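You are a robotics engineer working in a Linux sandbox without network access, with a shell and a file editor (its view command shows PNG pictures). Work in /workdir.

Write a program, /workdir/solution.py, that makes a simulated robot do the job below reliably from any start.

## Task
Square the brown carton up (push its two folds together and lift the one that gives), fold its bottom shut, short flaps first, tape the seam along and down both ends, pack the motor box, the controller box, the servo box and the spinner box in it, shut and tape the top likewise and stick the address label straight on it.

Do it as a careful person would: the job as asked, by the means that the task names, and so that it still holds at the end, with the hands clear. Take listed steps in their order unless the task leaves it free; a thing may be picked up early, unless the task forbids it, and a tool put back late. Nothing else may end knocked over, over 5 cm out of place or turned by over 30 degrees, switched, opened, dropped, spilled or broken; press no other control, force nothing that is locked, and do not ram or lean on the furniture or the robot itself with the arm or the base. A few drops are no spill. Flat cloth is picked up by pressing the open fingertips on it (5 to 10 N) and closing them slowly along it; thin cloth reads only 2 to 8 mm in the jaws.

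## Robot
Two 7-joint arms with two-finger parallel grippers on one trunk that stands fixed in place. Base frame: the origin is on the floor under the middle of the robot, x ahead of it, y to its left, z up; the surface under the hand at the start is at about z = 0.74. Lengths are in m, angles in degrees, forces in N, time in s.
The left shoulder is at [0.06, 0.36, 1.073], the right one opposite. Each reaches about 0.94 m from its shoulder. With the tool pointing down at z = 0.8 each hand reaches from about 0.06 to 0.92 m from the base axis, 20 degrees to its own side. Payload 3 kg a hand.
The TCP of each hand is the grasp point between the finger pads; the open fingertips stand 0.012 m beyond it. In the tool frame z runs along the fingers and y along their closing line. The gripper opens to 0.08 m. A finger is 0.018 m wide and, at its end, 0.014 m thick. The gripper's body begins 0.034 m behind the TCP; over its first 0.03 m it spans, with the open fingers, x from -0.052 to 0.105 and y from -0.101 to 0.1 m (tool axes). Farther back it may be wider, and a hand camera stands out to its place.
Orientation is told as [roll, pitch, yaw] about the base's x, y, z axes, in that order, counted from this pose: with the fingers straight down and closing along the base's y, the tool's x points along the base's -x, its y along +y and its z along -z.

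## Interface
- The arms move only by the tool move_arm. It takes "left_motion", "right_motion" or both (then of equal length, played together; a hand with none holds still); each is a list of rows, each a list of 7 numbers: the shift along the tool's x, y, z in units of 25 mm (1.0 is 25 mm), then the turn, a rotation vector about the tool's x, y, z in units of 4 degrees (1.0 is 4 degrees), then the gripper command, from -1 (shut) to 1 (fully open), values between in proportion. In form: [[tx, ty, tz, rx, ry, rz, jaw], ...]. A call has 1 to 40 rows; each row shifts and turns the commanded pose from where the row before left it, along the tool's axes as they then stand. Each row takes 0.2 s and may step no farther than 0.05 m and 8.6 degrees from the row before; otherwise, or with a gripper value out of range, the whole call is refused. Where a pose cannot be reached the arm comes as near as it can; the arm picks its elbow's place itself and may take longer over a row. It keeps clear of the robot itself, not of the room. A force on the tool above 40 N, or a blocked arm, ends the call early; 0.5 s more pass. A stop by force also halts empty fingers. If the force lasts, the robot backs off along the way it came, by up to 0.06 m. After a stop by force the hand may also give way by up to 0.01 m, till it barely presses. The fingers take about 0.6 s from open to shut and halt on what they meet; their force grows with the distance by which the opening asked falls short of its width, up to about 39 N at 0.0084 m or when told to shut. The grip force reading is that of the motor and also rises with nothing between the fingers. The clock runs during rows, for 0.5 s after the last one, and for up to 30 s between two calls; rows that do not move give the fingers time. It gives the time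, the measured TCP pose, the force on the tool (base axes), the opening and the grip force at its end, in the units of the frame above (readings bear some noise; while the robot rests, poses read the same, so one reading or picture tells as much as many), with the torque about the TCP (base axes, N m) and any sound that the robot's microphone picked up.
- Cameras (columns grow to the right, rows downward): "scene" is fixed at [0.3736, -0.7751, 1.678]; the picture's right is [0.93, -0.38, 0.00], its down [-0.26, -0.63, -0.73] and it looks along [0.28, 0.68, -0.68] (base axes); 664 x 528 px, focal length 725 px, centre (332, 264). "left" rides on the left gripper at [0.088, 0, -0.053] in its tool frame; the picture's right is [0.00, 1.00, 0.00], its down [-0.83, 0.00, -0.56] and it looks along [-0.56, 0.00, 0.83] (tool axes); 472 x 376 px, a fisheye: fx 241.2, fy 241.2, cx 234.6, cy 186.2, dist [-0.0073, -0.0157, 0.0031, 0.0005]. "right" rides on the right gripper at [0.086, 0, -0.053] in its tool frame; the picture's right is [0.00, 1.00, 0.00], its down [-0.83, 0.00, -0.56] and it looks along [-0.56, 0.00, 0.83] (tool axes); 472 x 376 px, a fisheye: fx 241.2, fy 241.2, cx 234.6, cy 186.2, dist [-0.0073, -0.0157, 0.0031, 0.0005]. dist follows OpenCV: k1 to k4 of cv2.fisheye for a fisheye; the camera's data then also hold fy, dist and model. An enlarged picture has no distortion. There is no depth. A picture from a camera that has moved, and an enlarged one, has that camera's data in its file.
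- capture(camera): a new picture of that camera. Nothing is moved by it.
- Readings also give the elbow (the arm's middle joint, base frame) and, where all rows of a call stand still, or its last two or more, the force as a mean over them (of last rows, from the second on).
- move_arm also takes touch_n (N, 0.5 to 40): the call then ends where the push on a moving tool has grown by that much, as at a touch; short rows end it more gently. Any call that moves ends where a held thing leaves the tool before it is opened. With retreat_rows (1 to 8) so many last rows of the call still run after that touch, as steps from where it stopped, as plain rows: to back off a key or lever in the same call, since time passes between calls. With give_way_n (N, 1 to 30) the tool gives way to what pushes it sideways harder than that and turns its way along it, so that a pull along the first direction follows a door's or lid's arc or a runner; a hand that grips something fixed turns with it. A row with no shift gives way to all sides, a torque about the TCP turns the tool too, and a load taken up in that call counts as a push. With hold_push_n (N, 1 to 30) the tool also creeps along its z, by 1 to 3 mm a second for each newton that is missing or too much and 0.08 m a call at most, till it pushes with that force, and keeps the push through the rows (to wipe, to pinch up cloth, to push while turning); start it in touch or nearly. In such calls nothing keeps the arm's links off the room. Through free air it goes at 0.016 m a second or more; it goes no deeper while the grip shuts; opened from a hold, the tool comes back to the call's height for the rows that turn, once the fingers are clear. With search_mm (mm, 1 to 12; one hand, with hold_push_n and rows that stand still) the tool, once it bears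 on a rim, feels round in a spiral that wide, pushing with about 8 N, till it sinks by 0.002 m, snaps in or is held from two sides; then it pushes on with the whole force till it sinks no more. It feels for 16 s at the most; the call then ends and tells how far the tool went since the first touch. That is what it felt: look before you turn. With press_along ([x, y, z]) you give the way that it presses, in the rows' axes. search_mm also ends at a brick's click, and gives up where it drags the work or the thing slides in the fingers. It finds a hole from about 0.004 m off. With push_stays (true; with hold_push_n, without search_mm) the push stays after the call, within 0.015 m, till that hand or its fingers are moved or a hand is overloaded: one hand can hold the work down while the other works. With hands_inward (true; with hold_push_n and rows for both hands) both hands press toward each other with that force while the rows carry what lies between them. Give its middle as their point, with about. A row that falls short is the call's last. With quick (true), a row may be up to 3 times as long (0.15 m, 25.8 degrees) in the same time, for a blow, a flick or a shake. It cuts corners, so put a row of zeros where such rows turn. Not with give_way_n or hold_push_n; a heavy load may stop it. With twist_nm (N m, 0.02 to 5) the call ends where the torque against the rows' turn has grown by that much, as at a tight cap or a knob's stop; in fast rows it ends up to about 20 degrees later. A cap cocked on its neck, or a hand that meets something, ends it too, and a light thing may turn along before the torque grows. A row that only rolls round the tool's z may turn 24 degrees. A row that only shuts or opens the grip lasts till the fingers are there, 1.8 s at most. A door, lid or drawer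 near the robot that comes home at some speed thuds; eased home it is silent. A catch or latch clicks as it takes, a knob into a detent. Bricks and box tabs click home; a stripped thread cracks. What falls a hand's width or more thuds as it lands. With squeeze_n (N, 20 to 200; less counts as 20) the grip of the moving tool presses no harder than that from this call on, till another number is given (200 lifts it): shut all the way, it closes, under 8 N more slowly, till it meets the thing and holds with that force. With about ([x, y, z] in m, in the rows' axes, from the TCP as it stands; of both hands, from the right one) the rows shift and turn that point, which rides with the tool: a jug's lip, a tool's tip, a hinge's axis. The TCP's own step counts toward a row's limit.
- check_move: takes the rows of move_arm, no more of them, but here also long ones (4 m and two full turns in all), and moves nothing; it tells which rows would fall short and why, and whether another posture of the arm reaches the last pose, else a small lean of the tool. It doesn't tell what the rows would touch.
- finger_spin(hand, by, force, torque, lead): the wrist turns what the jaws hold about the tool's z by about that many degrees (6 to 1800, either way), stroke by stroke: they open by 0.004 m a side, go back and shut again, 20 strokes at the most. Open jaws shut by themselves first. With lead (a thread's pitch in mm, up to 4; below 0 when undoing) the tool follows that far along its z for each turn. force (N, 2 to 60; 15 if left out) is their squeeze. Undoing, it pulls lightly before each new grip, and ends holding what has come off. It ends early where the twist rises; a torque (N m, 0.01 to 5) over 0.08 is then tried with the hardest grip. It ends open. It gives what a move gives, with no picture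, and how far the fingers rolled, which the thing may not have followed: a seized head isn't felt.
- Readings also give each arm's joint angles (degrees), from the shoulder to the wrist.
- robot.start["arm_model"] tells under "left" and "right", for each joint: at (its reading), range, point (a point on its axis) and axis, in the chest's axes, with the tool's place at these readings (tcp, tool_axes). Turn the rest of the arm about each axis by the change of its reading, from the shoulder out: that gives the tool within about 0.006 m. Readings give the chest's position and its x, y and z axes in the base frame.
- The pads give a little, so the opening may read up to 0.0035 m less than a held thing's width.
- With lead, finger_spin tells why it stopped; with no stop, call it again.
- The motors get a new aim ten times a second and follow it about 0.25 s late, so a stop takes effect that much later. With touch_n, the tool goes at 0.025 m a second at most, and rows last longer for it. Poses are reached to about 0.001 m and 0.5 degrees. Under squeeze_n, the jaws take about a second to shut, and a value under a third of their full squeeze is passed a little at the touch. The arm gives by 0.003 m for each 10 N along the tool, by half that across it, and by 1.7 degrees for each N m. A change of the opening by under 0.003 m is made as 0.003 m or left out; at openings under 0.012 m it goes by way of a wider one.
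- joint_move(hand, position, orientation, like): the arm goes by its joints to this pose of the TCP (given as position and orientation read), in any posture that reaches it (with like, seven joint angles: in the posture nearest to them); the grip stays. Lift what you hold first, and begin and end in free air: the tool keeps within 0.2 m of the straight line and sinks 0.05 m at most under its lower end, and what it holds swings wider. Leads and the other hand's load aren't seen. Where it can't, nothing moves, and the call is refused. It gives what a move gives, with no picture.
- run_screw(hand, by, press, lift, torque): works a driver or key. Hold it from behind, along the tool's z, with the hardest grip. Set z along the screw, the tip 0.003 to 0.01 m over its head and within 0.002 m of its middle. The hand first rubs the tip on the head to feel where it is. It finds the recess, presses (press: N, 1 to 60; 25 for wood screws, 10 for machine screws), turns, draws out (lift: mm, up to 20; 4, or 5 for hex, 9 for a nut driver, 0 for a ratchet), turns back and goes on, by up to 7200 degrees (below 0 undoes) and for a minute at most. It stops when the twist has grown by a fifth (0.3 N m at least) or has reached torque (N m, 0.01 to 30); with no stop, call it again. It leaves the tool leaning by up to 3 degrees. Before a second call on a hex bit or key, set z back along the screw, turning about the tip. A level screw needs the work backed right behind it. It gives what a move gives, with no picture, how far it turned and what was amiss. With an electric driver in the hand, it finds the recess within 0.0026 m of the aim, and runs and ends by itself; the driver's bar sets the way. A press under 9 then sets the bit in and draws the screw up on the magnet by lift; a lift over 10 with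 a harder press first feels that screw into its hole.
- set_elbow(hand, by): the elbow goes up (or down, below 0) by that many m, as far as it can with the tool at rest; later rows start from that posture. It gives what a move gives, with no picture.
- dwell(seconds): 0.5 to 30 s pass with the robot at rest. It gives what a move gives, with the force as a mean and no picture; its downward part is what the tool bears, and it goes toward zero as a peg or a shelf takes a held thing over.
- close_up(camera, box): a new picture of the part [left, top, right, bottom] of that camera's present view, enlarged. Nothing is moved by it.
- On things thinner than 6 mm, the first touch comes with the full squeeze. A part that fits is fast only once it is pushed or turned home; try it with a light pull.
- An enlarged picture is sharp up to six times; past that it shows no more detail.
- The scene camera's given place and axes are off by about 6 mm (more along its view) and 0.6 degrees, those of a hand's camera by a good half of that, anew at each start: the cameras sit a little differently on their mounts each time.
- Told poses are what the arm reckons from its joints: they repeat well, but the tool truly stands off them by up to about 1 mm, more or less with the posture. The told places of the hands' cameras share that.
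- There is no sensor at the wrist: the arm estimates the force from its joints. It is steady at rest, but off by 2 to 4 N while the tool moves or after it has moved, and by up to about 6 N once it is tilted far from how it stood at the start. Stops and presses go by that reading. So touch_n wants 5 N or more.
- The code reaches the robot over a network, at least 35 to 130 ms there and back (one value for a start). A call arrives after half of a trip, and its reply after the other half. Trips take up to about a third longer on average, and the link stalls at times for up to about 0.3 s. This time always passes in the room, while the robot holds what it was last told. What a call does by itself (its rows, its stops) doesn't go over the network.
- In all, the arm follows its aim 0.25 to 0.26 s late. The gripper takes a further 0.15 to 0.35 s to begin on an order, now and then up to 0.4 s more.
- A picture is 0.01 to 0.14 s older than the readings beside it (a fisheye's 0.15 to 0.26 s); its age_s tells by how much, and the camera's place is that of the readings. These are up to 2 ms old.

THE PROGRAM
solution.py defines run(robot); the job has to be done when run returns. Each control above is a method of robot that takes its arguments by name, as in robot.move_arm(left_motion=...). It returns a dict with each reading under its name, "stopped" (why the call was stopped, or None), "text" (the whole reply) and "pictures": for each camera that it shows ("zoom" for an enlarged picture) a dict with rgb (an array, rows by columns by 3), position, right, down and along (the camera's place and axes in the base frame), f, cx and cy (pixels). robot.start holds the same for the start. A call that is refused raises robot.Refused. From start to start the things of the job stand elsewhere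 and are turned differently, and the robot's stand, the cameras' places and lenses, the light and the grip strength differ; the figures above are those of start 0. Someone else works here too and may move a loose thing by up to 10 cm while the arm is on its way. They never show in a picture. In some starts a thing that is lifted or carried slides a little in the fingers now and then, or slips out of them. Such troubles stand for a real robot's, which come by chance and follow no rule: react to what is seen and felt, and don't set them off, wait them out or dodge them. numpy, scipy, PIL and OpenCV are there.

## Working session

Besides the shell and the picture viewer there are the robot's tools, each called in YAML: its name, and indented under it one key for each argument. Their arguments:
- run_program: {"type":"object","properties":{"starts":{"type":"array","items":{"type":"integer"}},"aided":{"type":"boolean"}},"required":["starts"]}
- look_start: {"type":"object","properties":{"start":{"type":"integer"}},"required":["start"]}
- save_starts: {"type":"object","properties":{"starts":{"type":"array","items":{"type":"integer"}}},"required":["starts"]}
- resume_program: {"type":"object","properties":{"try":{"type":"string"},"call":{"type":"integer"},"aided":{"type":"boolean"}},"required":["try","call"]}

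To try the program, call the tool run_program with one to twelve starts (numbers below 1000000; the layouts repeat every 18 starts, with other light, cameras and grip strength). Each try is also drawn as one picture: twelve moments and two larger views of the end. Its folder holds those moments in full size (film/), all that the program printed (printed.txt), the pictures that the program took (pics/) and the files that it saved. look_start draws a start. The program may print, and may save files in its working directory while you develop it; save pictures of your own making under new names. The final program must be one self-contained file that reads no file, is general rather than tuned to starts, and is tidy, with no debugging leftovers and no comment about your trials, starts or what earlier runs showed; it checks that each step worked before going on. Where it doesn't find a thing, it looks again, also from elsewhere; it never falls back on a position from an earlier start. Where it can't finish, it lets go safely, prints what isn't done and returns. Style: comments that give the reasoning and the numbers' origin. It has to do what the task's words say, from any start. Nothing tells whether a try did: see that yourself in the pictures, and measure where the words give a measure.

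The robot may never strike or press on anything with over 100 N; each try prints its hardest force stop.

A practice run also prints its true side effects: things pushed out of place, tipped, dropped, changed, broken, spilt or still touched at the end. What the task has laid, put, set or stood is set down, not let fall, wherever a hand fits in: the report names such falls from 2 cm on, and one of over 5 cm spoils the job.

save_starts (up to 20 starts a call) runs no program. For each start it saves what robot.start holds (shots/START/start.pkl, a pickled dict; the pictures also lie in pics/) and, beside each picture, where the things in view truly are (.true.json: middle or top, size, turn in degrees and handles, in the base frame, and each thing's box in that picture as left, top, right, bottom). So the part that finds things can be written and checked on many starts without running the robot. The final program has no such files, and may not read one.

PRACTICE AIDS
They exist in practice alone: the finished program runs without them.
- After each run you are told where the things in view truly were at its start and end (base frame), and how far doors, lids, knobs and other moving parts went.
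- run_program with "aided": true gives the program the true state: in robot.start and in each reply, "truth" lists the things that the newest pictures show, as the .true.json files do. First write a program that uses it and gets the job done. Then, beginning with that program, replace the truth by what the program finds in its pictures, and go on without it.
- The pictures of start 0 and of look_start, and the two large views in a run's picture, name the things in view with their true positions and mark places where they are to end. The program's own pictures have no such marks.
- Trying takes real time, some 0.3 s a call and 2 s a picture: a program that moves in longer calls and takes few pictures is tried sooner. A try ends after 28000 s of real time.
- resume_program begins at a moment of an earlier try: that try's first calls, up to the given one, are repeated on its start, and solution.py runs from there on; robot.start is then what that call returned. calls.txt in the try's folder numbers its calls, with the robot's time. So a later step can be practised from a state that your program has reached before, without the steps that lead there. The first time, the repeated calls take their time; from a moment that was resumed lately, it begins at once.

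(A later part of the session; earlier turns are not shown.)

```bash
cd /workdir && for s in 5 3; do echo == $s; ls runs/068_start$s | head -30 | tr '\n' ' '; cat runs/068_start$s/printed.txt | tail -3; grep -v '^  \[' runs/068_start$s/log.txt | cut -c1-170 | tail -32; done; cat src/dev.py devrun.py
```

```text
== 5
calls.txt film film.png known.pkl known0.pkl log.txt pics printed.txt shots.pkl solution.py state_00.b64 state_01.b64 state_02.b64 state_03.b64 state_04.b64 state_05.b64 state_06.b64 wall 0.554
mount left [-3.1038 -4.8496  2.3189  0.331   0.158   0.0829]
mount right [ 1.0823  3.2149 -3.936   0.2157  0.0689 -0.0308]
== 1 square the carton up (after call 73, t=91.3, real 47)
spot flat 0.98 [  0.592  -0.085 -94.318] 
spot flat 0.98 [  0.454  -0.145 -91.562] 
spot flat 0.98 [  0.443  -0.149 -90.38 ] 
carton 0.87 [  0.444  -0.045 -90.427] sh1 [0. 0.] [ 0. -0.] 
== 2 stand it up (after call 135, t=176.6, real 92)
carton 0.92 [  0.445  -0.044 -90.321] sh0 [ 0. -0.] [-0.  0.] 
== 3 fold the bottom's short flaps (after call 159, t=218.9, real 115)
carton 0.91 [  0.445  -0.045 -89.954] sh0 [98. 98.] [-0.  0.] 
== 4 turn it to the gun (after call 176, t=250.0, real 129)
carton 0.87 [ 0.609  0.003 -2.031] sh2 [98. 98.] [-0.  0.] 
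== 5 fold the bottom's long flaps (after call 191, t=273.9, real 142)
carton 0.78 [ 0.609  0.003 -2.197] sh2 [98. 98.] [43. 53.] 
== 6 tape the bottom (after call 212, t=323.3, real 163)
spot gun 0.96 [ 0.762 -0.432  7.776] 
MOVED? right red
Trouble: the gun has been moved.
carton 0.89 [ 0.61   0.003 -2.05 ] sh2 [98. 98.] [54. 53.] 
Trouble: the right camera cannot be brought to look at [0.69 0.   0.91].
carton 0.89 [ 0.61   0.004 -2.153] sh2 [98. 98.] [54. 53.] 
Trouble: the right camera cannot be brought to look at [0.69 0.   0.91].
carton 0.89 [ 0.61   0.003 -2.078] sh2 [97. 98.] [54. 53.] 
Trouble: the right camera cannot be brought to look at [0.69 0.   0.91].
carton 0.85 [ 0.61   0.003 -2.177] sh2 [97. 98.] [54. 53.] 
Trouble: the right camera cannot be brought to look at [0.69 0.   0.91].
carton 0.86 [ 0.61   0.003 -2.209] sh2 [97. 98.] [54. 53.] 
Trouble: the right camera cannot be brought to look at [0.69 0.   0.91].
FAILED Trouble('6 attempts have failed') 
END 259 370.6 real 188
== 3
calls.txt film film.png known.pkl known0.pkl log.txt pics printed.txt shots.pkl solution.py state_00.b64 state_01.b64 state_02.b64 wall 0.59
mount left [-2.0929 -0.4333 -3.7766  0.0755 -0.1581  0.0099]
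mount right [-2.6919  1.0695 -1.3607  0.1243 -0.1481 -0.0082]
== 1 square the carton up (after call 67, t=86.0, real 45)
spot flat 0.97 [   0.594   -0.037 -118.714] 
spot flat 0.98 [  0.432  -0.124 -88.623] 
spot flat 0.98 [  0.421  -0.13  -85.629] 
[111]m L 407,68,754 F1,0,2 w30 q38,26,3,144,9,8,-53 R 434,-262,842 F1,0,-1 w80 q-83,48,80,153,-69,42,52 STOP stopped in row 13 (right hand): the force on the tool passed 
Trouble: stopped in row 13 (right hand): the force on the tool passed its limit at 42 N (the readings are from after the stop); the commanded pose is now the measured one
carton 0.26 [  0.414  -0.064 -85.403] sh5 [0. 0.] [0. 0.] 
carton 0.78 [  0.423  -0.128 -86.562] sh82 [ 0. -0.] [0. 0.] 
== 2 stand it up (after call 139, t=191.5, real 98)
carton 0.77 [  0.422  -0.138 -85.485] sh84 [ 0. -0.] [0. 0.] 
Trouble: the arms have no postures for their next stroke.
carton 0.83 [  0.421  -0.133 -85.817] sh83 [ 0. -0.] [0. 0.] 
carton 0.74 [  0.422  -0.143 -85.649] sh84 [ 0. -0.] [0. 0.] 
Trouble: the carton is not firm between the hands.
carton 0.84 [  0.421  -0.137 -85.951] sh83 [ 0. -0.] [0. 0.] 
carton 0.75 [  0.421  -0.147 -85.826] sh84 [ 0. -0.] [0. 0.] 
Trouble: the carton is not firm between the hands.
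[260] joint_move REFUSED it found no way there; nothing moved
carton 0.85 [  0.421  -0.14  -86.059] sh83 [ 0. -0.] [0. 0.] 
carton 0.75 [  0.421  -0.151 -85.723] sh84 [ 0. -0.] [0. 0.] 
Trouble: the carton is not firm between the hands.
carton 0.84 [  0.421  -0.144 -85.973] sh83 [ 0. -0.] [0. 0.] 
carton 0.75 [  0.421  -0.155 -85.996] sh85 [ 0. -0.] [0. 0.] 
Trouble: the carton is not firm between the hands.
carton 0.84 [  0.421  -0.149 -86.163] sh83 [ 0. -0.] [0. 0.] 
carton 0.75 [  0.421  -0.159 -86.312] sh85 [ 0. -1.] [0. 0.] 
Trouble: the carton is not firm between the hands.
FAILED Trouble('6 attempts have failed') 
END 400 634.3 real 271

# ---------------- development hooks (not part of the final file) ----------------
import pickle, base64, time as _time, traceback
np.set_printoptions(precision=4,suppress=True,linewidth=200)
_log=open('log.txt','w')
def print(*a): _log.write(' '.join(str(x) for x in a)+'\n'); _log.flush()
class DEV: n=0; truth={}; known={}; verbose=False; old={}; shots=[]; tag=''; base=0
def _angtxt():
    d={''.join(w[0] for w in n[13:].replace('back','kack').split()[:2]):round(t['now']) for n,t in sorted(DEV.truth.items()) if 'now' in t}
    d.update({'C':f"{','.join(str(round(x*1000)) for x in t['centre'])},y{t['yaw']:.0f},t{t['tilt']}" for n,t in DEV.truth.items() if n=='brown carton'})
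    old=DEV.old; DEV.old={**old,**d}
    return ' '.join(f'{k}={v}' for k,v in d.items() if old.get(k,0)!=v and k not in('kw','rw'))
DEV.was={}; DEV.inhand={}
def _moves(s):
    out=''
    for n,t in DEV.truth.items():
        if not('box' in n or n in('red tape gun','address label','label feeder')) or 'centre' not in t: continue
        c=vec(*t['centre']); k=n.split()[-1 if 'box' not in n else 0]
        h=next((h for h in SIDE if s.aim[h].jaw==0 and s.width(h)>0.01 and np.linalg.norm(s.pose(h).p-c)<(0.09 if k=='gun' else 0.05)),None)
        if h:
            P=s.pose(h); r=(c-P.p)@P.R*1000
            if k not in DEV.inhand or np.linalg.norm(r-DEV.inhand[k])>1.8: out+=f" {k}@{h[0]}({r[0]:.0f},{r[1]:.0f},{r[2]:.0f})"; DEV.inhand[k]=r
            DEV.was[k]=None; continue
        DEV.inhand.pop(k,None); w=DEV.was.get(k,(c,t.get('yaw',0)))
        if w is None or np.linalg.norm(w[0]-c)>0.0025 or abs(wrap(w[1]-t.get('yaw',0)))>3:
            near=min(np.linalg.norm(s.pose(h).p-c) for h in SIDE)
            out+=f" {'JUMP ' if w is not None and near>0.09 and np.linalg.norm(w[0]-c)>0.012 else ''}{k}({c[0]*1000:.0f},{c[1]*1000:.0f},{c[2]*1000:.0f},y{t.get('yaw',0):.0f},t{t.get('tilt')})"; DEV.was[k]=(c,t.get('yaw',0))
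        else: DEV.was[k]=w
    return out
_call=Arms.call
def _logged(s,control,**a):
    DEV.n+=1
    try: r=_call(s,control,**a)
    except Exception as e:
        print(f'[{DEV.n}] {control} REFUSED',str(e)[:300]); raise
    if 'truth' in r: DEV.truth={t['name']:t for t in r['truth']}; DEV.known.update(DEV.truth)
    if control in('capture','close_up'):
        for d in r['pictures'].values():
            h=a['camera']; d=dict(d); d['rgb']=cv2.imencode('.png',d['rgb'])[1]
            with open('shots.pkl','ab') as f: pickle.dump(dict(n=DEV.n,tag=DEV.tag,hand=h,data=d,pose=tuple(s.pose(h)) if h in SIDE else None,truth=dict(DEV.truth)),f)
        return r
    f=lambda v,d=0:','.join(f'{x:.{d}f}' for x in v)
    hs=[h for h in SIDE if h+'_motion' in a or a.get('hand')==h]
    extra=[l[:200] for l in r['text'].split('\n') if not l.startswith(('time_s','left_','right_','chest','left joints allow','right joints allow','hardest press','stops so far','stopped in'))]
    t=f"[{DEV.n}]{control[0]}"+''.join(f" {h[0].upper()} {f(s.pose(h).p*1000)} F{f(s.force(h))} w{s.width(h)*1000:.0f}"+(f" q{f(s.joints(h))}" if control=='joint_move' or r['stopped'] else '') for h in hs)
    mv=_moves(s)
    print(('' if extra or r['stopped'] or 'JUMP' in mv else '  ')+t,('STOP '+r['stopped'][:200]) if r['stopped'] else '',*extra,'|',_angtxt()+mv)
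    return r
Arms.call=_logged
def dev_start(robot):
    DEV.truth={t['name']:t for t in robot.start.get('truth',[])}; DEV.known.update(DEV.truth)
TRUE={'flat':'brown carton','gun':'red tape gun','label':'address label'}
def true_place(n):
    t=DEV.known.get(TRUE.get(n,n))
    if not t: return None
    y=t['yaw']+(90 if n=='label' else 0); c=vec(*t['centre'])+turn(Z,y)@{'flat':vec(0.075,0,0),'gun':vec(0.035,0.007,0)}.get(n,vec(0,0,0))
    return vec(c[0],c[1],y)
_spot=Eyes.spot
def _spot2(s,n,pics,*a):
    m,x=_spot(s,n,pics,*a); t=true_place(n)
    print(f'spot {n} {m:.2f}','' if x is None else x.round(3),'' if x is None or t is None else f"err {(x[0]-t[0])*1000:.1f},{(x[1]-t[1])*1000:.1f},{wrap(x[2]-t[2],90 if 'box' in n else 360):.1f}")
    return m,x
Eyes.spot=_spot2

def _true_carton():
    k=DEV.known; g=lambda n:k.get('brown carton '+n,{}).get('now',np.nan)
    f,b=k.get('brown carton'),k.get('brown carton back wall')
    if not f or not b: return None
    return (vec(*f['centre'])+vec(*b['centre']))/2,f['yaw'],g('left wall'),[round(g(f'{w} {e} flap')) for e in('bottom','top') for w in('right','left','back','front') if not np.isnan(g(f'{w} {e} flap'))]
_measure=Eyes.measure
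def _measure2(s,*a,**k):
    m,c=_measure(s,*a,**k); t=_true_carton()
    print(f'carton {m:.2f}',c.place.round(3),f'sh{c.shear:.0f}',np.round(c.short),np.round(c.long),'' if t is None else f"err {(c.place[0]-t[0][0])*1000:.1f},{(c.place[1]-t[0][1])*1000:.1f},{wrap(c.place[2]-t[1],180):.1f} true lw{t[2]:.0f} {t[3]}")
    return m,c
Eyes.measure=_measure2
_unm=Eyes.unmoved
def _unm2(s,*a):
    r=_unm(s,*a)
    if not r: print('MOVED?',a[0],a[2])
    return r
Eyes.unmoved=_unm2
_lab=Eyes.label_on
def _lab2(s,c,e):
    r=_lab(s,c,e); t=DEV.known.get('address label'); print('label_on',r,t and (t['centre'],t['yaw'],t.get('tilt')))
    return r
Eyes.label_on=_lab2
_unt=Eyes.untaped
def _unt2(s,c):
    r=_unt(s,c); print('untaped',r); return r
Eyes.untaped=_unt2
# dev driver: STOP = index of the last step to run; RESUME = pickled state (base64) or None
DEFAULTS={'job.gun_home':None,'eyes.gun_stands':False,'eyes.doubted':np.zeros(3),'job.label':None,'job.meant':None,'job.held':{},'job.label_side':None,'eyes.views':[]}
def _state(job,i):
    a,e=job.arms,job.eyes
    d=dict(i=i,n=DEV.n,known=DEV.known,job={k:v for k,v in job.__dict__.items() if k not in('arms','eyes')},
           arms={k:v for k,v in a.__dict__.items() if k not in('robot','reading')},
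           eyes={k:v for k,v in e.__dict__.items() if k not in('arms','first','views')},
           first={h:({k:v for k,v in p.data.items() if k!='rgb'},p.tool) for h,p in e.first.items()})
    def plain(o):
        if isinstance(o,tuple) and hasattr(o,'_fields'): return ('__nt__',type(o).__name__,[plain(x) for x in o])
        if isinstance(o,dict): return {k:plain(v) for k,v in o.items()}
        if isinstance(o,(list,tuple)): return type(o)(plain(x) for x in o)
        return o
    import zlib
    open(f'state_{i:02d}.b64','w').write(base64.b64encode(zlib.compress(pickle.dumps(plain(d)))).decode())
def _restore(robot,text):
    import zlib
    def rich(o):
        if isinstance(o,tuple) and len(o)==3 and isinstance(o[0],str) and o[0]=='__nt__': return globals()[o[1]](*[rich(x) for x in o[2]])
        if isinstance(o,dict): return {k:rich(v) for k,v in o.items()}
        if isinstance(o,(list,tuple)): return type(o)(rich(x) for x in o)
        return o
    d=rich(pickle.loads(zlib.decompress(base64.b64decode(text))))
    job=Job.__new__(Job); a=job.arms=Arms.__new__(Arms); e=job.eyes=Eyes.__new__(Eyes)
    for k,v in globals().get('DEFAULTS',{}).items(): setattr({'job':job,'arms':a,'eyes':e}[k.split('.')[0]],k.split('.')[1],v)
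    job.__dict__.update(d['job']); a.__dict__.update(d['arms']); e.__dict__.update(d['eyes'])
    a.robot=robot; a.reading=robot.start; e.arms=a
    e.first={h:Picture({**data,'rgb':np.zeros((376,472,3))},tool,np.zeros(6),np.ones(3)) for h,(data,tool) in d['first'].items()}
    DEV.n=d['n']; DEV.known=d['known']
    if job.carton: e.enter_carton(job.carton)
    return job,d['i']
def run(robot):
    global ATTEMPTS; ATTEMPTS=TRIES
    job,first=_restore(robot,RESUME) if RESUME else (Job(robot),0)
    dev_start(robot); t0=_time.time()
    for i,(what,step) in enumerate(job.steps()):
        if i<first: continue
        _state(job,i)
        if i>STOP: break
        DEV.tag=what; print(f'== {i} {what} (after call {DEV.n}, t={job.arms.reading["time_s"]}, real {_time.time()-t0:.0f})')
        try: job.attempt(step) if hasattr(job,'attempt') else step()
        except Exception as t:
            print('FAILED',repr(t),'' if isinstance(t,Trouble) else traceback.format_exc()[-900:])
            if hasattr(job,'let_go'): job.let_go()
            break
        if i==0:
            pickle.dump(DEV.known,open('known0.pkl','wb')); print('wall',round(job.arms.room['left wall'].centre[1]-0.1,3))
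            for h in SIDE: print('mount',h,job.eyes.mount[h]*[1e3,1e3,1e3,1,1,1])
    pickle.dump(DEV.known,open('known.pkl','wb'))
    print('END',DEV.n,job.arms.reading['time_s'],f'real {_time.time()-t0:.0f}')
```

```bash
cd /workdir && cat src/4_eyes.py
```

```text
# ---- the things, measured on them ----

Box = namedtuple('Box', 'colour size')   # size: width, length, height
BOXES = {'motor box': Box('green', (0.052, 0.085, 0.038)),
         'controller box': Box('yellow', (0.045, 0.095, 0.024)),
         'servo box': Box('blue', (0.048, 0.062, 0.030)),
         'spinner box': Box('red', (0.044, 0.044, 0.040))}

# The carton: half its length and width between the middles of the walls, and its flaps.
HALF_LONG, HALF_WIDE, WALL, FLAP, BOARD = 0.112, 0.077, 0.097, 0.075, 0.0035
OUTER_LONG, OUTER_WIDE = HALF_LONG + BOARD / 2, HALF_WIDE + BOARD / 2
SLOT = 0.003           # a flap ends this far short of the corner
SHORT_DROP = 0.004     # the short flaps' creases lie this much nearer the middle than the long
RIM_ON_FLAPS = TABLE + FLAP + WALL   # height of the long creases while it stands on open flaps
RIM_ON_BOTTOM = TABLE + 0.098        # and once it stands on its shut bottom

# The flat carton about its middle, with x from the fold that stays down to the fold that
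# lifts. Beneath lie a long and then a short wall, on top a short and then a long one.
FLAT_HALF = vec(0.1865, 0.124)
FLAT_SLOT = -0.035     # where the slots between the upper flaps show
FLAT = np.concatenate([cuboid(Block(vec(x, 0, TABLE + z), np.eye(3), vec(*half))) for x, z, half in (
    (-0.075, 0.0018, (0.108, 0.124, 0.0018)), (0.075, 0.011, (0.108, 0.124, 0.0018)),
    (-0.11, 0.0035, (0.0765, 0.049, 0.0035)), (0.11, 0.009, (0.0765, 0.049, 0.0035)),
    (0, 0.006, (0.183, 0.1205, 0.002)))])

# The tape gun as it lies, about the middle of its roll, with x along the handle to the nose.
# It is held at the handle's front end, nearest its weight. Even there a weak grip lets the nose
# droop till the handle meets the hand's camera, so the hand leans that far from the start.
GUN_GRIP = Pose(vec(-0.072, -0.025, 0.766), turn(Y, -16.5) @ DOWN, 0.05)
GUN_ROLLER, ROLLER = vec(0.106, -0.06, 0.769), 0.012   # the roller's middle and its radius
GUN_PARTS = {'handle': Block(vec(-0.123, -0.025, 0.769), np.eye(3), vec(0.064, 0.0105, 0.015)),
             'roll': Block(vec(0, 0, 0.769), np.eye(3), vec(0.054, 0.054, 0.029)),
             'nose': Block(vec(0.075, -0.04, 0.769), turn(Z, -35), vec(0.05, 0.022, 0.029))}
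GUN_RED = np.concatenate([cuboid(GUN_PARTS['handle']), disc(vec(0.001, 0.002, 0.797), 0.036)])
# Dropped, it may come to stand on its roller and the handle's end; this is about the handle.
STANDING_GUN = {'handle': Block(vec(0, 0, TABLE + 0.018), turn(Y, -7), vec(0.064, 0.015, 0.0105)),
                'roll': Block(vec(0.119, 0, TABLE + 0.058), np.eye(3), vec(0.054, 0.029, 0.054)),
                'nose': Block(vec(0.2, 0, TABLE + 0.03), np.eye(3), vec(0.045, 0.029, 0.03))}

# The label about its middle, with x from its free edge back over the feeder.
LABEL_LENGTH, LABEL_Z = 0.09, TABLE + 0.075
LABEL = quads([[(x * 0.045, y * 0.03, LABEL_Z) for x, y in ((-1, -1), (1, -1), (1, 1), (-1, 1))]])
# Only the part that lies on the dark feeder stands out; the rest overhangs the grey table.
LABEL_BACK = LABEL * vec(0.6, 1, 1) + 0.018 * X
FEEDER = Block(vec(0.0445, 0, TABLE + 0.037), np.eye(3), vec(0.0535, 0.059, 0.037))

# The leaflet leans back 30 degrees. Its drawings and its blank places, as (from its left
# edge, up from its foot).
LEAFLET_WIDTH, LEAFLET_HEIGHT, LEAFLET_UP = 0.42, 0.305, vec(sin(30), 0, cos(30))
DRAWINGS = vec([0.058, 0.215], [0.159, 0.225], [0.26, 0.22], [0.36, 0.23], [0.058, 0.13],
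               [0.159, 0.135], [0.26, 0.115], [0.109, 0.048], [0.31, 0.042])
BLANKS = vec([0.36, 0.135], [0.21, 0.045], [0.028, 0.045], [0.392, 0.045], [0.33, 0.287],
             [0.11, 0.287], [0.36, 0.11], [0.36, 0.16], [0.185, 0.045], [0.235, 0.045])

ANYWHERE = (vec(0.62, -0.05), 0.7)   # a circle round the whole table


def moved_block(block, place):
    return Block(placed(block.centre, place), turn(Z, place[2]) @ block.R, block.half)


# The opened carton. Its seam runs along the x of place. rim is the height of the long creases,
# or None while it still lies on a long wall. shear leans the short walls away from square.
# short holds the angles of the upper flaps at +x and -x, long those at +y and -y: 0 is in
# line with the wall, 90 shut.
Carton = namedtuple('Carton', 'place rim shear short long')


def carton_faces(carton):
    """Walls and flaps of the opened carton, about its middle."""
    rim = carton.rim or RIM_ON_FLAPS
    across = (HALF_WIDE + BOARD / 2) * vec(sin(carton.shear), cos(carton.shear), 0)
    along = (HALF_LONG + BOARD / 2) * X
    corners = []
    for middle, side, angle, drop in zip((along, -along, across, -across), (across, across, along, along),
                                         (*carton.short, *carton.long), (SHORT_DROP, SHORT_DROP, 0, 0)):
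        # The walls meet by their inner edges, and the flaps end shorter still.
        wall, edge = side - BOARD * unit(side), side - (BOARD + SLOT) * unit(side)
        inward = unit(vec(-side[1], side[0], 0))
        inward = -inward * np.sign(inward @ middle)
        crease, foot = middle + (rim - drop) * Z, middle + (rim - WALL + drop) * Z
        tip = crease + FLAP * (sin(angle) * inward + cos(angle) * Z)
        ground = middle + min(TABLE + drop, foot[2]) * Z
        corners += [[a - half, a + half, b + half, b - half]
                    for a, b, half in ((foot, crease, wall), (crease, tip, edge), (ground, foot, edge))]
    faces = quads(corners)
    if carton.rim is None:
        faces = (faces - (rim - WALL / 2) * Z) @ turn(X, 90).T + (TABLE + across[1]) * Z
    return faces


def fit_carton(carton, pictures):
    """The carton, near the expected one, that best explains the pictures, and how well."""
    def carton_at(x):
        return Carton(x[:3], carton.rim, x[3], x[4:6], x[6:])

    def shape(x):
        return placed(carton_faces(carton_at(x)), x[:3])
    views = [(picture, picture.mask('card', 0.4), shape) for picture in pictures]
    # Flaps that have not been folded yet stay in line with their walls.
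    flaps = [0.5 if abs(angle) < 5 else 8 for angle in (*carton.short, *carton.long)]
    x = fit([*carton.place, carton.shear, *carton.short, *carton.long], [0.02, 0.02, 5, 6, *flaps],
            views, 0.024)
    return np.mean([picture.agreement(shape(x), mask) for picture, mask, _ in views]), carton_at(x)


def top_of(carton):
    return carton.rim + 0.003


def shows_tape(picture, carton, x, down):
    """Whether both halves of the seam differ in colour from the card beside them at this point.

    Card differs from card by about 0.01 in these terms, and tape by 0.04 even under glare."""
    def colour(y):
        patch = vec(*product([-0.003, 0, 0.003], np.linspace(y - 0.005, y + 0.005, 7)))
        along, across = patch.T
        points = np.column_stack([x + across * sin(carton.shear) + (0 if down else along), across,
                                  top_of(carton) - down + (along if down else 0 * along)])
        uv = picture.project(placed(points, carton.place))
        hue, saturation = sample(picture.hue, uv), sample(picture.saturation, uv)
        return vec(np.mean(saturation * cos(hue)), np.mean(saturation * sin(hue)))
    return all(np.linalg.norm(colour(side * 0.009) - colour(side * 0.045)) > 0.022 for side in (1, -1))


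class Eyes:
    """Aims the hand cameras, finds the things and enters them in the arms' room."""

    def __init__(self, arms):
        self.arms = arms
        self.mount = {hand: np.zeros(6) for hand in SIDE}
        self.white, self.first = {}, {}
        for hand in SIDE:
            data = arms.robot.start['pictures'][hand]
            # Most of the bright half of the first picture is grey table and wall.
            pixels = np.asarray(data['rgb'], float)[40:240, 90:380].reshape(-1, 3)
            self.white[hand] = np.median(pixels[pixels.mean(1) > np.median(pixels.mean(1))], 0)
            self.first[hand] = self.picture(hand, data)
        self.views = []    # the latest two pictures of the opened carton
        self.places = {}   # name -> (x, y, yaw) as last seen
        self.sizes = {name: box.size for name, box in BOXES.items()}   # as each now lies
        self.gun_stands = False
        self.doubted = vec(0, 0, 0)        # the middle of what a glance last took for moved
        # Till they are seen, wall and loose things are taken at the worst they could be.
        arms.room['left wall'] = upright_block(0.6, 0.62, 0, (2, 0.2, 1.5))
        arms.room['unseen low'] = upright_block(0.65, 0, 0, (0.9, 1.4, 0.08))
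        arms.room['unseen high'] = upright_block(1.05, 0, 0, (0.4, 1.4, 0.28))

    # ---- taking pictures ----

    def picture(self, hand, data):
        return Picture(data, self.arms.pose(hand), self.mount[hand], self.white[hand])

    def glance(self, hand):
        self.arms.wait(0.5)   # a picture is up to 0.26 s old, so the arm must have come to rest
        return self.picture(hand, self.arms.call('capture', camera=hand)['pictures'][hand])

    def zoom(self, hand, target, radius):
        """An enlarged picture of a ball round the target, from where the hand is."""
        self.arms.wait(0.5)
        tool, first = self.arms.pose(hand), self.first[hand]
        ball = target + radius * np.vstack([np.eye(3), -np.eye(3), [*product((-0.58, 0.58), repeat=3)]])
        uv = first.project(first.tool.p + (ball - tool.p) @ tool.R @ first.tool.R.T)
        uv = uv.clip(0, vec(*first.shape[::-1]))
        box = [int(edge) for edge in (*uv.min(0), *uv.max(0))]
        if min(box[2] - box[0], box[3] - box[1]) < 16:
            return self.glance(hand)
        return self.picture(hand, self.arms.call('close_up', camera=hand, box=box)['pictures']['zoom'])

    def aim(self, hand, target, offsets, ups=(-X, Y, -Y, X)):
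        """Put the camera at the first handy offset from the target, with one of ups upward.

        The target comes 14 degrees above the picture's middle, clear of the fingers."""
        options = []
        for offset, up in product(offsets, ups):
            axes = frame(-offset, np.cross(-up, -offset)) @ turn(X, -14)
            R = axes @ CAMERA_AXES.T
            pose = Pose(target + offset - R @ CAMERA_AT, R)
            if self.arms.gap(self.arms.swept(hand, [pose])) > 0.015:
                options.append(self.arms.choose(hand, [pose]))
                if options[-1][0] > 0.45:
                    break
        merit, q = max(options, key=lambda option: option[0], default=(-1, None))
        if merit <= 0.1:
            raise Trouble(f'the {hand} camera cannot be brought to look at {target.round(2)}')
        self.arms.fly(hand, q)

    def look(self, hand, target, radius, distance, aside=0.0):
        """An enlarged picture from above; slanted toward the shoulder if reach requires it."""
        home = unit((SHOULDERS[hand] - target) * vec(1, 1, 0))
        self.aim(hand, target, [distance * unit(cos(slant) * Z + sin(slant) * home + aside * np.cross(Z, home))
                                for slant in (8, 25, 40)])
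        return self.zoom(hand, target, radius)

    def sweep(self, shift=0.0):
        """Wide pictures that cover the table between them, from places varied by shift."""
        pictures = []
        for hand, target, offset in (('right', vec(0.45, -0.2, TABLE), vec(0.05, -0.05, 0.42)),
                                     ('right', vec(0.72, -0.2, TABLE), vec(-0.2, -0.03, 0.42)),
                                     ('left', vec(0.72, 0.27, TABLE), vec(-0.2, 0.03, 0.42))):
            self.aim(hand, target + shift * vec(1, SIDE[hand], 0), [offset], (-X,))
            pictures.append(self.glance(hand))
        return pictures

    # ---- the cameras' own errors ----

    def calibrate(self, hand, place):
        """Find how a camera sits on its hand, from the flat carton seen in three attitudes.

        The carton's size gives the error along the view, the turns between the views the rest."""
        middle = vec(*place[:2], TABLE)
        self.mount[hand] = np.zeros(6)
        views = []
        for up in (-X, turn(Z, 80) @ -X, turn(Z, -80) @ -X):
            # Standing off toward the picture's top keeps the hand upright and the views apart.
            self.aim(hand, middle, [0.34 * Z + aside * up for aside in (0.1, 0.0, -0.1)],
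                     (up, turn(Z, 25) @ up, turn(Z, -25) @ up))
            picture = self.zoom(hand, middle, 0.24)
            mask = picture.mask('card', 0.36)
            # Someone may have moved the carton meanwhile; then the views do not belong together.
            if picture.match(placed(FLAT, place), mask) < 0.7:
                raise Trouble('the flat carton is not where it was seen')

            def seen_from_mount(x, picture=picture):
                R = picture.tool.R
                swing = Rotation.from_rotvec(R @ x[3:6], degrees=True).as_matrix()
                return picture.position + (placed(FLAT, x[6:]) - picture.position - R @ x[:3]) @ swing
            views.append((picture, mask, seen_from_mount))
        # The robot's description puts the errors near 4 mm and 0.35 degrees.
        x = fit([0] * 6 + [*place], [0.004] * 3 + [0.35] * 3 + [0.02, 0.02, 5], views)
        if min(picture.agreement(shape(x), mask) for picture, mask, shape in views) < 0.7:
            raise Trouble(f'the views of the {hand} camera do not agree')
        self.mount[hand] = x[:6]

    # ---- what stands still ----

    def find_wall(self, picture):
        """The left wall's foot is the darkest straight line on that side of the table."""
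        x, y = np.linspace(0.4, 0.85, 40), np.arange(0.42, 0.75, 0.002)
        best = (0, None, None)
        for yaw in np.arange(-5, 5.1, 1):
            grid = np.stack(np.broadcast_arrays(x, y[:, None] + (x - 0.65) * sin(yaw), TABLE), -1)
            uv = picture.project(grid)
            values = np.where(sample(picture.seen, uv) > 0.99, sample(picture.value, uv), 1)
            dip = np.median(np.minimum(values[:-20], values[20:]) - values[10:-10], axis=1)
            best = max(best, (dip.max(), y[10 + dip.argmax()], yaw), key=lambda line: line[0])
        if best[0] > 0.04:
            self.arms.room['left wall'] = upright_block(0.65, best[1] + 0.1, best[2], (2, 0.2, 1.5))

    def find_leaflet(self, pictures):
        """Place the leaflet where its drawings are brown and its blank places are not."""
        around = vec([0, 0], [0.018, 0], [-0.018, 0], [0, 0.018], [0, -0.018])
        corners = np.stack(np.meshgrid(np.arange(0.7, 1.05, 0.004), np.arange(-0.1, 0.45, 0.004),
                                       [TABLE]), -1).reshape(-1, 1, 3)

        def brownness(spots):
            points = corners - spots[:, :1] * Y + spots[:, 1:] * LEAFLET_UP
            total = count = 0
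            for picture in pictures:
                uv = picture.project(points)
                brown = picture.saturation.clip(0, 0.2) * (np.abs(picture.hue - 30) < 20)
                seen = sample(picture.seen, uv)
                total, count = total + (sample(brown, uv) * seen).sum(1), count + seen.sum(1)
            return total / (count + 0.2 * len(spots))
        score = brownness((DRAWINGS[:, None] + around).reshape(-1, 2)) - brownness(BLANKS)
        if score.max() < 0.07:
            raise Trouble('the leaflet is not to be seen')
        # All behind the board counts as taken, since its prop stands there.
        R = frame(LEAFLET_UP, X)
        half = vec(0.1, LEAFLET_WIDTH / 2 + 0.005, LEAFLET_HEIGHT / 2 + 0.06)
        # The fit tends to put the board up to 25 mm too far off, so it is taken that much nearer.
        foot = corners[score.argmax(), 0] - LEAFLET_WIDTH / 2 * Y - 0.02 * X
        self.arms.room['leaflet'] = Block(foot + R @ vec(0.095, 0, LEAFLET_HEIGHT / 2 - 0.05), R, half)
        # The leaflet is 0.193 m deep, and the far wall cannot be nearer than its back.
        self.arms.room['far wall'] = upright_block(foot[0] + 0.293, 0, 0, (0.2, 2, 1.5))

    # ---- loose things ----

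    def enter(self, name, place):
        """Note where a thing lies, and make it an obstacle there."""
        self.places[name] = vec(*place)
        if name == 'gun':
            parts = {'gun ' + part: block
                     for part, block in (STANDING_GUN if self.gun_stands else GUN_PARTS).items()}
        elif name == 'label':
            parts = {'feeder': FEEDER, 'label': upright_block(0, 0, 0, (0.09, 0.06, 0.002), LABEL_Z)}
        elif name == 'flat':
            self.forget('carton')
            parts = {'carton': upright_block(0, 0, 0, (*2 * FLAT_HALF, 0.013))}
        else:
            parts = {name: upright_block(0, 0, 0, self.sizes[name])}
        self.arms.room.update({key: moved_block(block, place) for key, block in parts.items()})

    def forget(self, name):
        for key in [key for key in self.arms.room if key.startswith(name)]:
            del self.arms.room[key]

    def spot_flat(self, pictures, near=ANYWHERE):
        match, _, place = search(pictures, 'card', [FLAT], near)
        if match < 0.5:
            return match, None
        # The dark slots between the upper flaps tell which way round it lies.
        along, across = np.meshgrid(np.linspace(-0.012, 0.012, 25), np.linspace(0.06, 0.11, 6))
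        strips = np.stack([np.r_[along, along] + FLAT_SLOT, np.r_[across, -across],
                           np.full((12, 25), TABLE + 0.01)], -1)

        def slot_depth(yaw):
            depths = []
            for picture in pictures:
                uv = picture.project(placed(strips, (*place[:2], yaw)))
                values = sample(picture.value, uv)
                depths += [*(1 - values.min(1) / values.max(1))[sample(picture.seen, uv).all(1)]]
            return np.median(depths) if depths else 0
        place = (*place[:2], wrap(max((place[2], place[2] + 180), key=slot_depth)))
        views = [(picture, picture.mask('card', 0.36), lambda x: placed(FLAT, x)) for picture in pictures]
        return match, fit(place, (0.02, 0.02, 5), views, 0.008)

    def spot_label(self, pictures, near=ANYWHERE):
        """Find the dark feeder; the label is the white patch that overhangs one of its sides."""
        best = (0.0, None)
        body = cuboid(FEEDER._replace(centre=FEEDER.centre * Z))
        for picture in pictures:
            # Darker and paler than the blue box, whose hue it shares.
            slate = picture.coloured('slate') & (picture.saturation < 0.2) & (picture.value < 0.62)
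            size = int(0.008 * picture.f / (picture.position[2] - LABEL_Z)) | 1
            slate = cv2.morphologyEx(slate.astype(np.uint8), cv2.MORPH_OPEN, np.ones((size, size)))
            hulls = np.zeros(picture.shape, np.uint8)
            for outline in outlines(slate):
                cv2.fillConvexPoly(hulls, cv2.convexHull(outline), 1)
            match, _, place = search([picture], hulls > 0, [body], near)
            if match > best[0]:
                white = picture.mask((hulls > slate) & (picture.value > 0.62), 0.25)
                way = max((vec(*place[:2] - FEEDER.centre[0] * turn(Z, yaw)[:2, 0], wrap(yaw))
                           for yaw in place[2] + np.arange(4) * 90),
                          key=lambda way: picture.cover(placed(LABEL_BACK, way), white))
                if picture.cover(placed(LABEL_BACK, way), white) > 0.5:
                    views = [(picture, white, lambda x: placed(LABEL, x))]
                    best = (match, fit(way, (0.004, 0.004, 2), views, 0.008))
        return best

    def spot_gun(self, pictures, near=ANYWHERE):
        match, index, place = search(pictures, 'red', [GUN_RED, cuboid(STANDING_GUN['handle'])], near)
        if match > 0.5:
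            self.gun_stands = index == 1
        if index == 1:
            # The handle looks alike from both ends; the roll of tape stands beyond its front.
            place = max((place, place + vec(0, 0, 180)), key=lambda way: sum(
                picture.cover(placed(cuboid(STANDING_GUN['roll']), way), picture.mask('card', 0.3))
                for picture in pictures))
        return match, place

    def spot(self, name, pictures, near=ANYWHERE):
        """How well the pictures show a thing, from 0 to 1, and its place."""
        if name == 'flat':
            return self.spot_flat(pictures, near)
        if name == 'label':
            return self.spot_label(pictures, near)
        if name == 'gun':
            return self.spot_gun(pictures, near)
        return search(pictures, BOXES[name].colour,
                      [cuboid(upright_block(0, 0, 0, self.sizes[name]))], near)[::2]

    def locate(self, name, hand):
        """Measure a thing from close by. If it is not where it was, search the whole table."""
        radius, distance = {'flat': (0.24, 0.36), 'gun': (0.18, 0.3),
                            'label': (0.11, 0.22)}.get(name, (0.09, 0.22))
        for shift in (0.0, 0.04, -0.04):
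            if name in self.places:
                middle = vec(*self.places[name][:2], TABLE + 0.02)
                if name == 'gun':
                    middle = placed(vec(0.06, 0, 0.77) if self.gun_stands else vec(-0.055, -0.02, 0.77),
                                    self.places[name])
                if name == 'label':
                    middle = placed(vec(0.03, 0, LABEL_Z - 0.02), self.places[name])
                # Each try looks from another side, in case glare or a neighbour spoilt the last.
                picture = self.look(hand, middle, radius, distance, aside=8 * shift)
                match, place = self.spot(name, [picture], (middle, radius))
                # The flat carton may merge with the roll of tape or the leaflet's drawings.
                if match > (0.7 if name == 'flat' else 0.8):
                    self.enter(name, place)
                    return place
            match, place = self.spot(name, self.sweep(shift))
            if match > 0.5:
                self.enter(name, place)
        raise Trouble(f'the {name} is not to be found')

    def unmoved(self, hand, faces, colour, tolerance):
        """Whether a last glance, from where the hand waits, still shows a shape in its place."""
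        middle = faces.mean((0, 1))
        # Measured anew in the very place that a glance doubted, it was the glance that erred.
        if np.linalg.norm(middle - self.doubted) < tolerance:
            return True
        picture = self.glance(hand)
        mask = picture.mask(colour, np.linalg.norm(middle - picture.position))

        def shape(x):
            return placed(faces - middle * vec(1, 1, 0), (*middle[:2] + x[:2], x[2]))
        found = shape(fit([0, 0, 0], (0.01, 0.01, 3), [(picture, mask, shape)]))
        drawn = picture.draw(found) & picture.seen
        if (np.count_nonzero(drawn & mask) > 0.7 * np.count_nonzero(drawn)
                and np.linalg.norm(found - faces, axis=-1).mean() < tolerance):
            return True
        self.doubted = middle
        return False

    # ---- the opened carton ----

    def enter_carton(self, *states):
        """Make the carton an obstacle, in each state that it may be in."""
        self.forget('carton')
        for index, carton in enumerate(states):
            faces = carton_faces(carton)
            # Of each side's three faces the second is its upper flap.
            parts = [(np.delete(faces, np.s_[1::3], 0), np.eye(3))]
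            parts += [(flap, frame(flap[RIM // 4 - 1] - flap[0], flap[RIM // 2] - flap[0]))
                      for flap in faces[1::3]]
            for part, (points, R) in enumerate(parts):
                local = points.reshape(-1, 3) @ R
                low, high = local.min(0) - BOARD / 2, local.max(0) + BOARD / 2
                self.arms.room[f'carton {index} {part}'] = moved_block(
                    Block(R @ (low + high) / 2, R, (high - low) / 2), carton.place)

    def measure(self, *states):
        """Fit each likely state of the carton to a slanting view from either side.

        Returns the best agreement and the carton that has it."""
        carton = states[0]
        self.enter_carton(*states)
        middle = vec(*carton.place[:2], ((carton.rim or RIM_ON_BOTTOM) + FLAP + TABLE) / 2)
        self.views = []
        for hand, side in SIDE.items():
            ways = [turn(Z, side * bearing) @ X for bearing in (125, 110, 140)]
            self.aim(hand, middle, [0.28 * way + 0.27 * Z for way in ways], ways[:1])
            self.views.append(self.zoom(hand, middle, 0.2))
        return max((fit_carton(state, self.views) for state in states), key=lambda found: found[0])

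    def locate_carton(self, *states):
        """Measure the carton. If it is not where it was, search the table for it."""
        for shift in (0.0, 0.04, -0.04):
            # A right fit agrees along 80 % of the outline or more, a misplaced one along half.
            agreement, carton = self.measure(*states)
            if agreement > 0.7:
                self.enter_carton(carton)
                return carton
            # On its side and without tape, it may have sagged to any angle.
            shapes = [*states, *[state._replace(shear=shear) for state in states[:2] if state.rim is None
                                 for shear in (25, 45, 65)]]
            match, index, place = search(self.sweep(shift), 'card', [*map(carton_faces, shapes)], ANYWHERE)
            if match > 0.4:
                yaw = shapes[index].place[2] + wrap(place[2] - shapes[index].place[2], 180)
                states = [state._replace(place=vec(*place[:2], yaw), shear=shapes[index].shear)
                          for state in states]
        raise Trouble('the carton is not to be found as it was left')

    def seam_shows(self, carton):
        """Whether the latest pictures of the carton show tape along most of its top."""
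        return np.mean([shows_tape(picture, carton, x, 0) for picture in self.views
                        for x in np.linspace(-0.09, 0.09, 7)]) > 0.7

    def untaped(self, carton):
        """Look at the shut carton from beyond each end. Returns the parts that show no tape."""
        bare = []
        for hand, end, name in (('right', 1, 'far'), ('left', -1, 'near')):
            edge = placed(vec(end * (HALF_LONG - 0.03), 0, top_of(carton)), carton.place)
            out = end * turn(Z, carton.place[2]) @ X
            self.aim(hand, edge, [0.16 * out + 0.2 * Z, 0.12 * out + 0.22 * Z])
            picture = self.zoom(hand, edge, 0.12)
            if not all(shows_tape(picture, carton, end * OUTER_LONG, down) for down in (0.016, 0.029)):
                bare.append(f'the {name} end')
            # Glare on the top may hide the tape in one view, so there any view counts.
            if not all(any(shows_tape(view, carton, end * x, 0) for view in (picture, *self.views))
                       for x in np.linspace(0, 0.096, 5)):
                bare.append(f"the seam's {name} half")
        return bare

    def label_on(self, carton, expected):
        """The label's place on the carton's top, in the carton's axes; None if it is not there."""
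        lift = (top_of(carton) - LABEL_Z) * Z

        def shape(x):
            return placed(placed(LABEL + lift, x), carton.place)
        picture = self.look('left', shape(expected).mean((0, 1)), 0.11, 0.24)
        card = picture.mask('card', 0.24)
        top = picture.draw(placed((LABEL + lift) * vec(HALF_LONG / 0.045, HALF_WIDE / 0.03, 1), carton.place))
        white = picture.mask(top & (picture.saturation < np.median(picture.saturation[card]) / 2), 0.24)
        found = fit(expected, (0.02, 0.02, 10), [(picture, white, shape)])
        return found if picture.match(shape(found), white) > 0.8 else None
```

```bash
cd /workdir && cat off.py; sed -n '/^== 1/,/^== 2/p' runs/068_start3/log.txt | grep -v '^  \[[0-9]*\][j]' | cut -c1-170 | sed -n 14,40p
```

```text
# offline helpers: exec the src parts, load pictures
import glob,pickle,json,os,time
for f in sorted(glob.glob('/workdir/src/[0-9]*.py')): exec(compile(open(f).read(),f,'exec'))
np.set_printoptions(precision=4,suppress=True,linewidth=200)
from lay import layout
def white_of(rgb):
    g=np.asarray(rgb,float)[40:240,90:380].reshape(-1,3); g=g[g.mean(1)>np.median(g.mean(1))]; return np.median(g,0)
def start_pics(i):
    s=pickle.load(open(f'/workdir/shots/{i}/start.pkl','rb')); out={}
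    for h in SIDE:
        R=Rotation.from_euler('xyz',s[h+'_orientation'],degrees=True).as_matrix()@DOWN
        out[h]=Picture(s['pictures'][h],Pose(vec(*s[h+'_position']),R,0.08),np.zeros(6),white_of(s['pictures'][h]['rgb']))
    return out
def shots(run):
    out=[]
    with open(sorted(glob.glob(f'/workdir/runs/{run}*'))[0]+'/shots.pkl','rb') as f:
        while True:
            try: s=pickle.load(f)
            except EOFError: return out
            s['data']['rgb']=cv2.imdecode(s['data']['rgb'],1); out.append(s)
def overlay(p,*faces,mask=None,k=2):
    im=cv2.resize(np.ascontiguousarray(p.data['rgb'][...,::-1]),None,fx=k,fy=k,interpolation=cv2.INTER_CUBIC)
    if mask is not None: cv2.drawContours(im,[(o*k+k//2) for o in outlines(mask)],-1,(255,0,255),1)
    cv2.drawContours(im,[o*k for o in outlines(p.seen)],-1,(255,255,0),1)
    for F in faces:
        for f in p.project(F): cv2.polylines(im,[(((f+0.5)*k-0.5).clip(-3000,3000)*16).astype(np.int32)],True,(0,255,0),1,cv2.LINE_AA,4)
    return im
def sheet(ims,cols,scale=1,out='/workdir/v/a.png'):
    H=max(i.shape[0] for i in ims); W=max(i.shape[1] for i in ims)
    ims=[cv2.copyMakeBorder(i,0,H-i.shape[0],0,W-i.shape[1],0) for i in ims]; ims+=[ims[0]*0]*(-len(ims)%cols)
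    im=np.vstack([np.hstack(ims[k:k+cols]) for k in range(0,len(ims),cols)])
    cv2.imwrite(out,cv2.resize(im,None,fx=scale,fy=scale,interpolation=cv2.INTER_AREA))
class FA:
    def __init__(s): s.room={}
def fake_eyes():
    e=Eyes.__new__(Eyes); e.arms=FA(); e.places={}; e.sizes={n:b.size for n,b in BOXES.items()}; return e
def run_pics(run,mounts=True):
    "shots of a run as Pictures (with the mounts that its log reports)"
    d=sorted(glob.glob(f'/workdir/runs/{run}*'))[0]; mount={h:np.zeros(6) for h in SIDE}
    lines=list(open(d+'/log.txt'))
    if not any(l.startswith('mount') for l in lines):
        for f in sorted(glob.glob(f'/workdir/runs/*_start{d.split("start")[-1]}/log.txt')):
            if f<d: lines+=[l for l in open(f) if l.startswith('mount')]
    for l in lines:
        if l.startswith('mount') and mounts: mount[l.split()[1]]=np.array(l[l.index('[')+1:l.index(']')].split(),float)*[1e-3,1e-3,1e-3,1,1,1]
    white={h:white_of(cv2.imread(glob.glob(f'/workdir/runs/*_start{d.split("start")[-1]}/pics/000_{h}.png')[0])[...,::-1]) for h in SIDE}
    S=shots(run)
    for s in S:
        if s['hand'] in SIDE: s['pic']=Picture(s['data'],Pose(*s['pose']),mount[s['hand']],white[s['hand']])
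    return S
TRUE={'flat':'brown carton','gun':'red tape gun','label':'address label'}
def true_place(T,n):
    t=T.get(TRUE.get(n,n))
    if not t: return None
    y=t['yaw']+(90 if n=='label' else 0); c=vec(*t['centre'])+turn(Z,y)@{'flat':vec(0.075,0,0),'gun':vec(0.035,0.007,0)}.get(n,vec(0,0,0))
    return vec(c[0],c[1],y)
def true_carton(T,rim):
    f,b=T['brown carton'],T['brown carton back wall']; g=lambda n:T.get('brown carton '+n,{}).get('now',0)
    c=(vec(*f['centre'])+vec(*b['centre']))/2; e='bottom' if rim==RIM_ON_FLAPS else 'top'
    return Carton(vec(c[0],c[1],f['yaw']),rim,90-g('left wall'),(g(f'right {e} flap'),g(f'left {e} flap')),(g(f'back {e} flap'),g(f'front {e} flap')))
spot flat 0.98 [  0.432  -0.124 -88.623] 
  [87]m R 432,-124,854 F1,0,-0 w80  | 
  [88]d  | 
  [90]m R 432,-124,784 F0,1,-0 w80  | 
  [91]m R 432,-124,767 F0,1,-1 w80  | 
  [92]m R 432,-124,765 F0,0,2 w80  | 
  [93]m R 432,-124,764 F-1,-1,8 w80  | 
  [94]m R 421,-130,765 F4,-1,7 w80  | 
  [95]m R 420,-130,853 F1,-0,-1 w80  | 
  [97]d  | 
spot flat 0.98 [  0.421  -0.13  -85.629] 
  [104]m L 406,76,865 F1,0,3 w30 R 434,-294,877 F1,-1,0 w80  | 
  [105]d  | 
  [107]m L 405,76,775 F-0,0,3 w30 R 433,-294,788 F1,-1,0 w80  | 
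  [108]m L 406,76,755 F0,-0,2 w30 R 434,-294,767 F1,1,1 w80  | 
  [109]m L 407,61,755 F-2,18,6 w30 R 434,-279,766 F2,-16,-1 w80  | 
  [110]m L 407,61,755 F-4,32,10 w30 R 435,-278,766 F2,-29,-1 w80  | 
[111]m L 407,68,754 F1,0,2 w30 q38,26,3,144,9,8,-53 R 434,-262,842 F1,0,-1 w80 q-83,48,80,153,-69,42,52 STOP stopped in row 13 (right hand): the force on the tool passed 
Trouble: stopped in row 13 (right hand): the force on the tool passed its limit at 42 N (the readings are from after the stop); the commanded pose is now the measured one
  [112]m L 406,69,981 F-0,0,1 w30  | 
  [113]m R 433,-263,981 F0,0,0 w80  | 
  [115]d  | 
  [118]d  | 
carton 0.26 [  0.414  -0.064 -85.403] sh5 [0. 0.] [0. 0.] 
  [124]d  | 
  [127]d  | 
  [131]d  | 
```

```bash
cd /workdir && sed -n 108,113p runs/068_start3/calls.txt | cut -c1-400; grep '^  \[10[0-3]\]' runs/068_start3/log.txt | cut -c1-150; ls runs/068_start3/film
```

```text
108 144.0 s move_arm
109 146.2 s move_arm
110 147.3 s move_arm
111 150.3 s move_arm
112 154.8 s move_arm
113 157.8 s move_arm
  [100]j L 405,76,865 F1,0,3 w80 q38,5,2,150,7,22,-53  | 
  [101]j R 429,-277,900 F0,1,0 w80 q-4,2,25,144,-24,61,29  | 
  [102]j R 394,-306,838 F2,2,-2 w80 q-55,11,73,155,-57,52,38  | 
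  [103]j R 434,-294,877 F1,-2,0 w80 q-96,52,88,155,-62,47,42  | 
00_0s.png
01_27s.png
02_62s.png
03_86s.png
04_109s.png
05_155s.png
06_192s.png
07_273s.png
08_340s.png
09_422s.png
10_585s.png
11_634s.png
```

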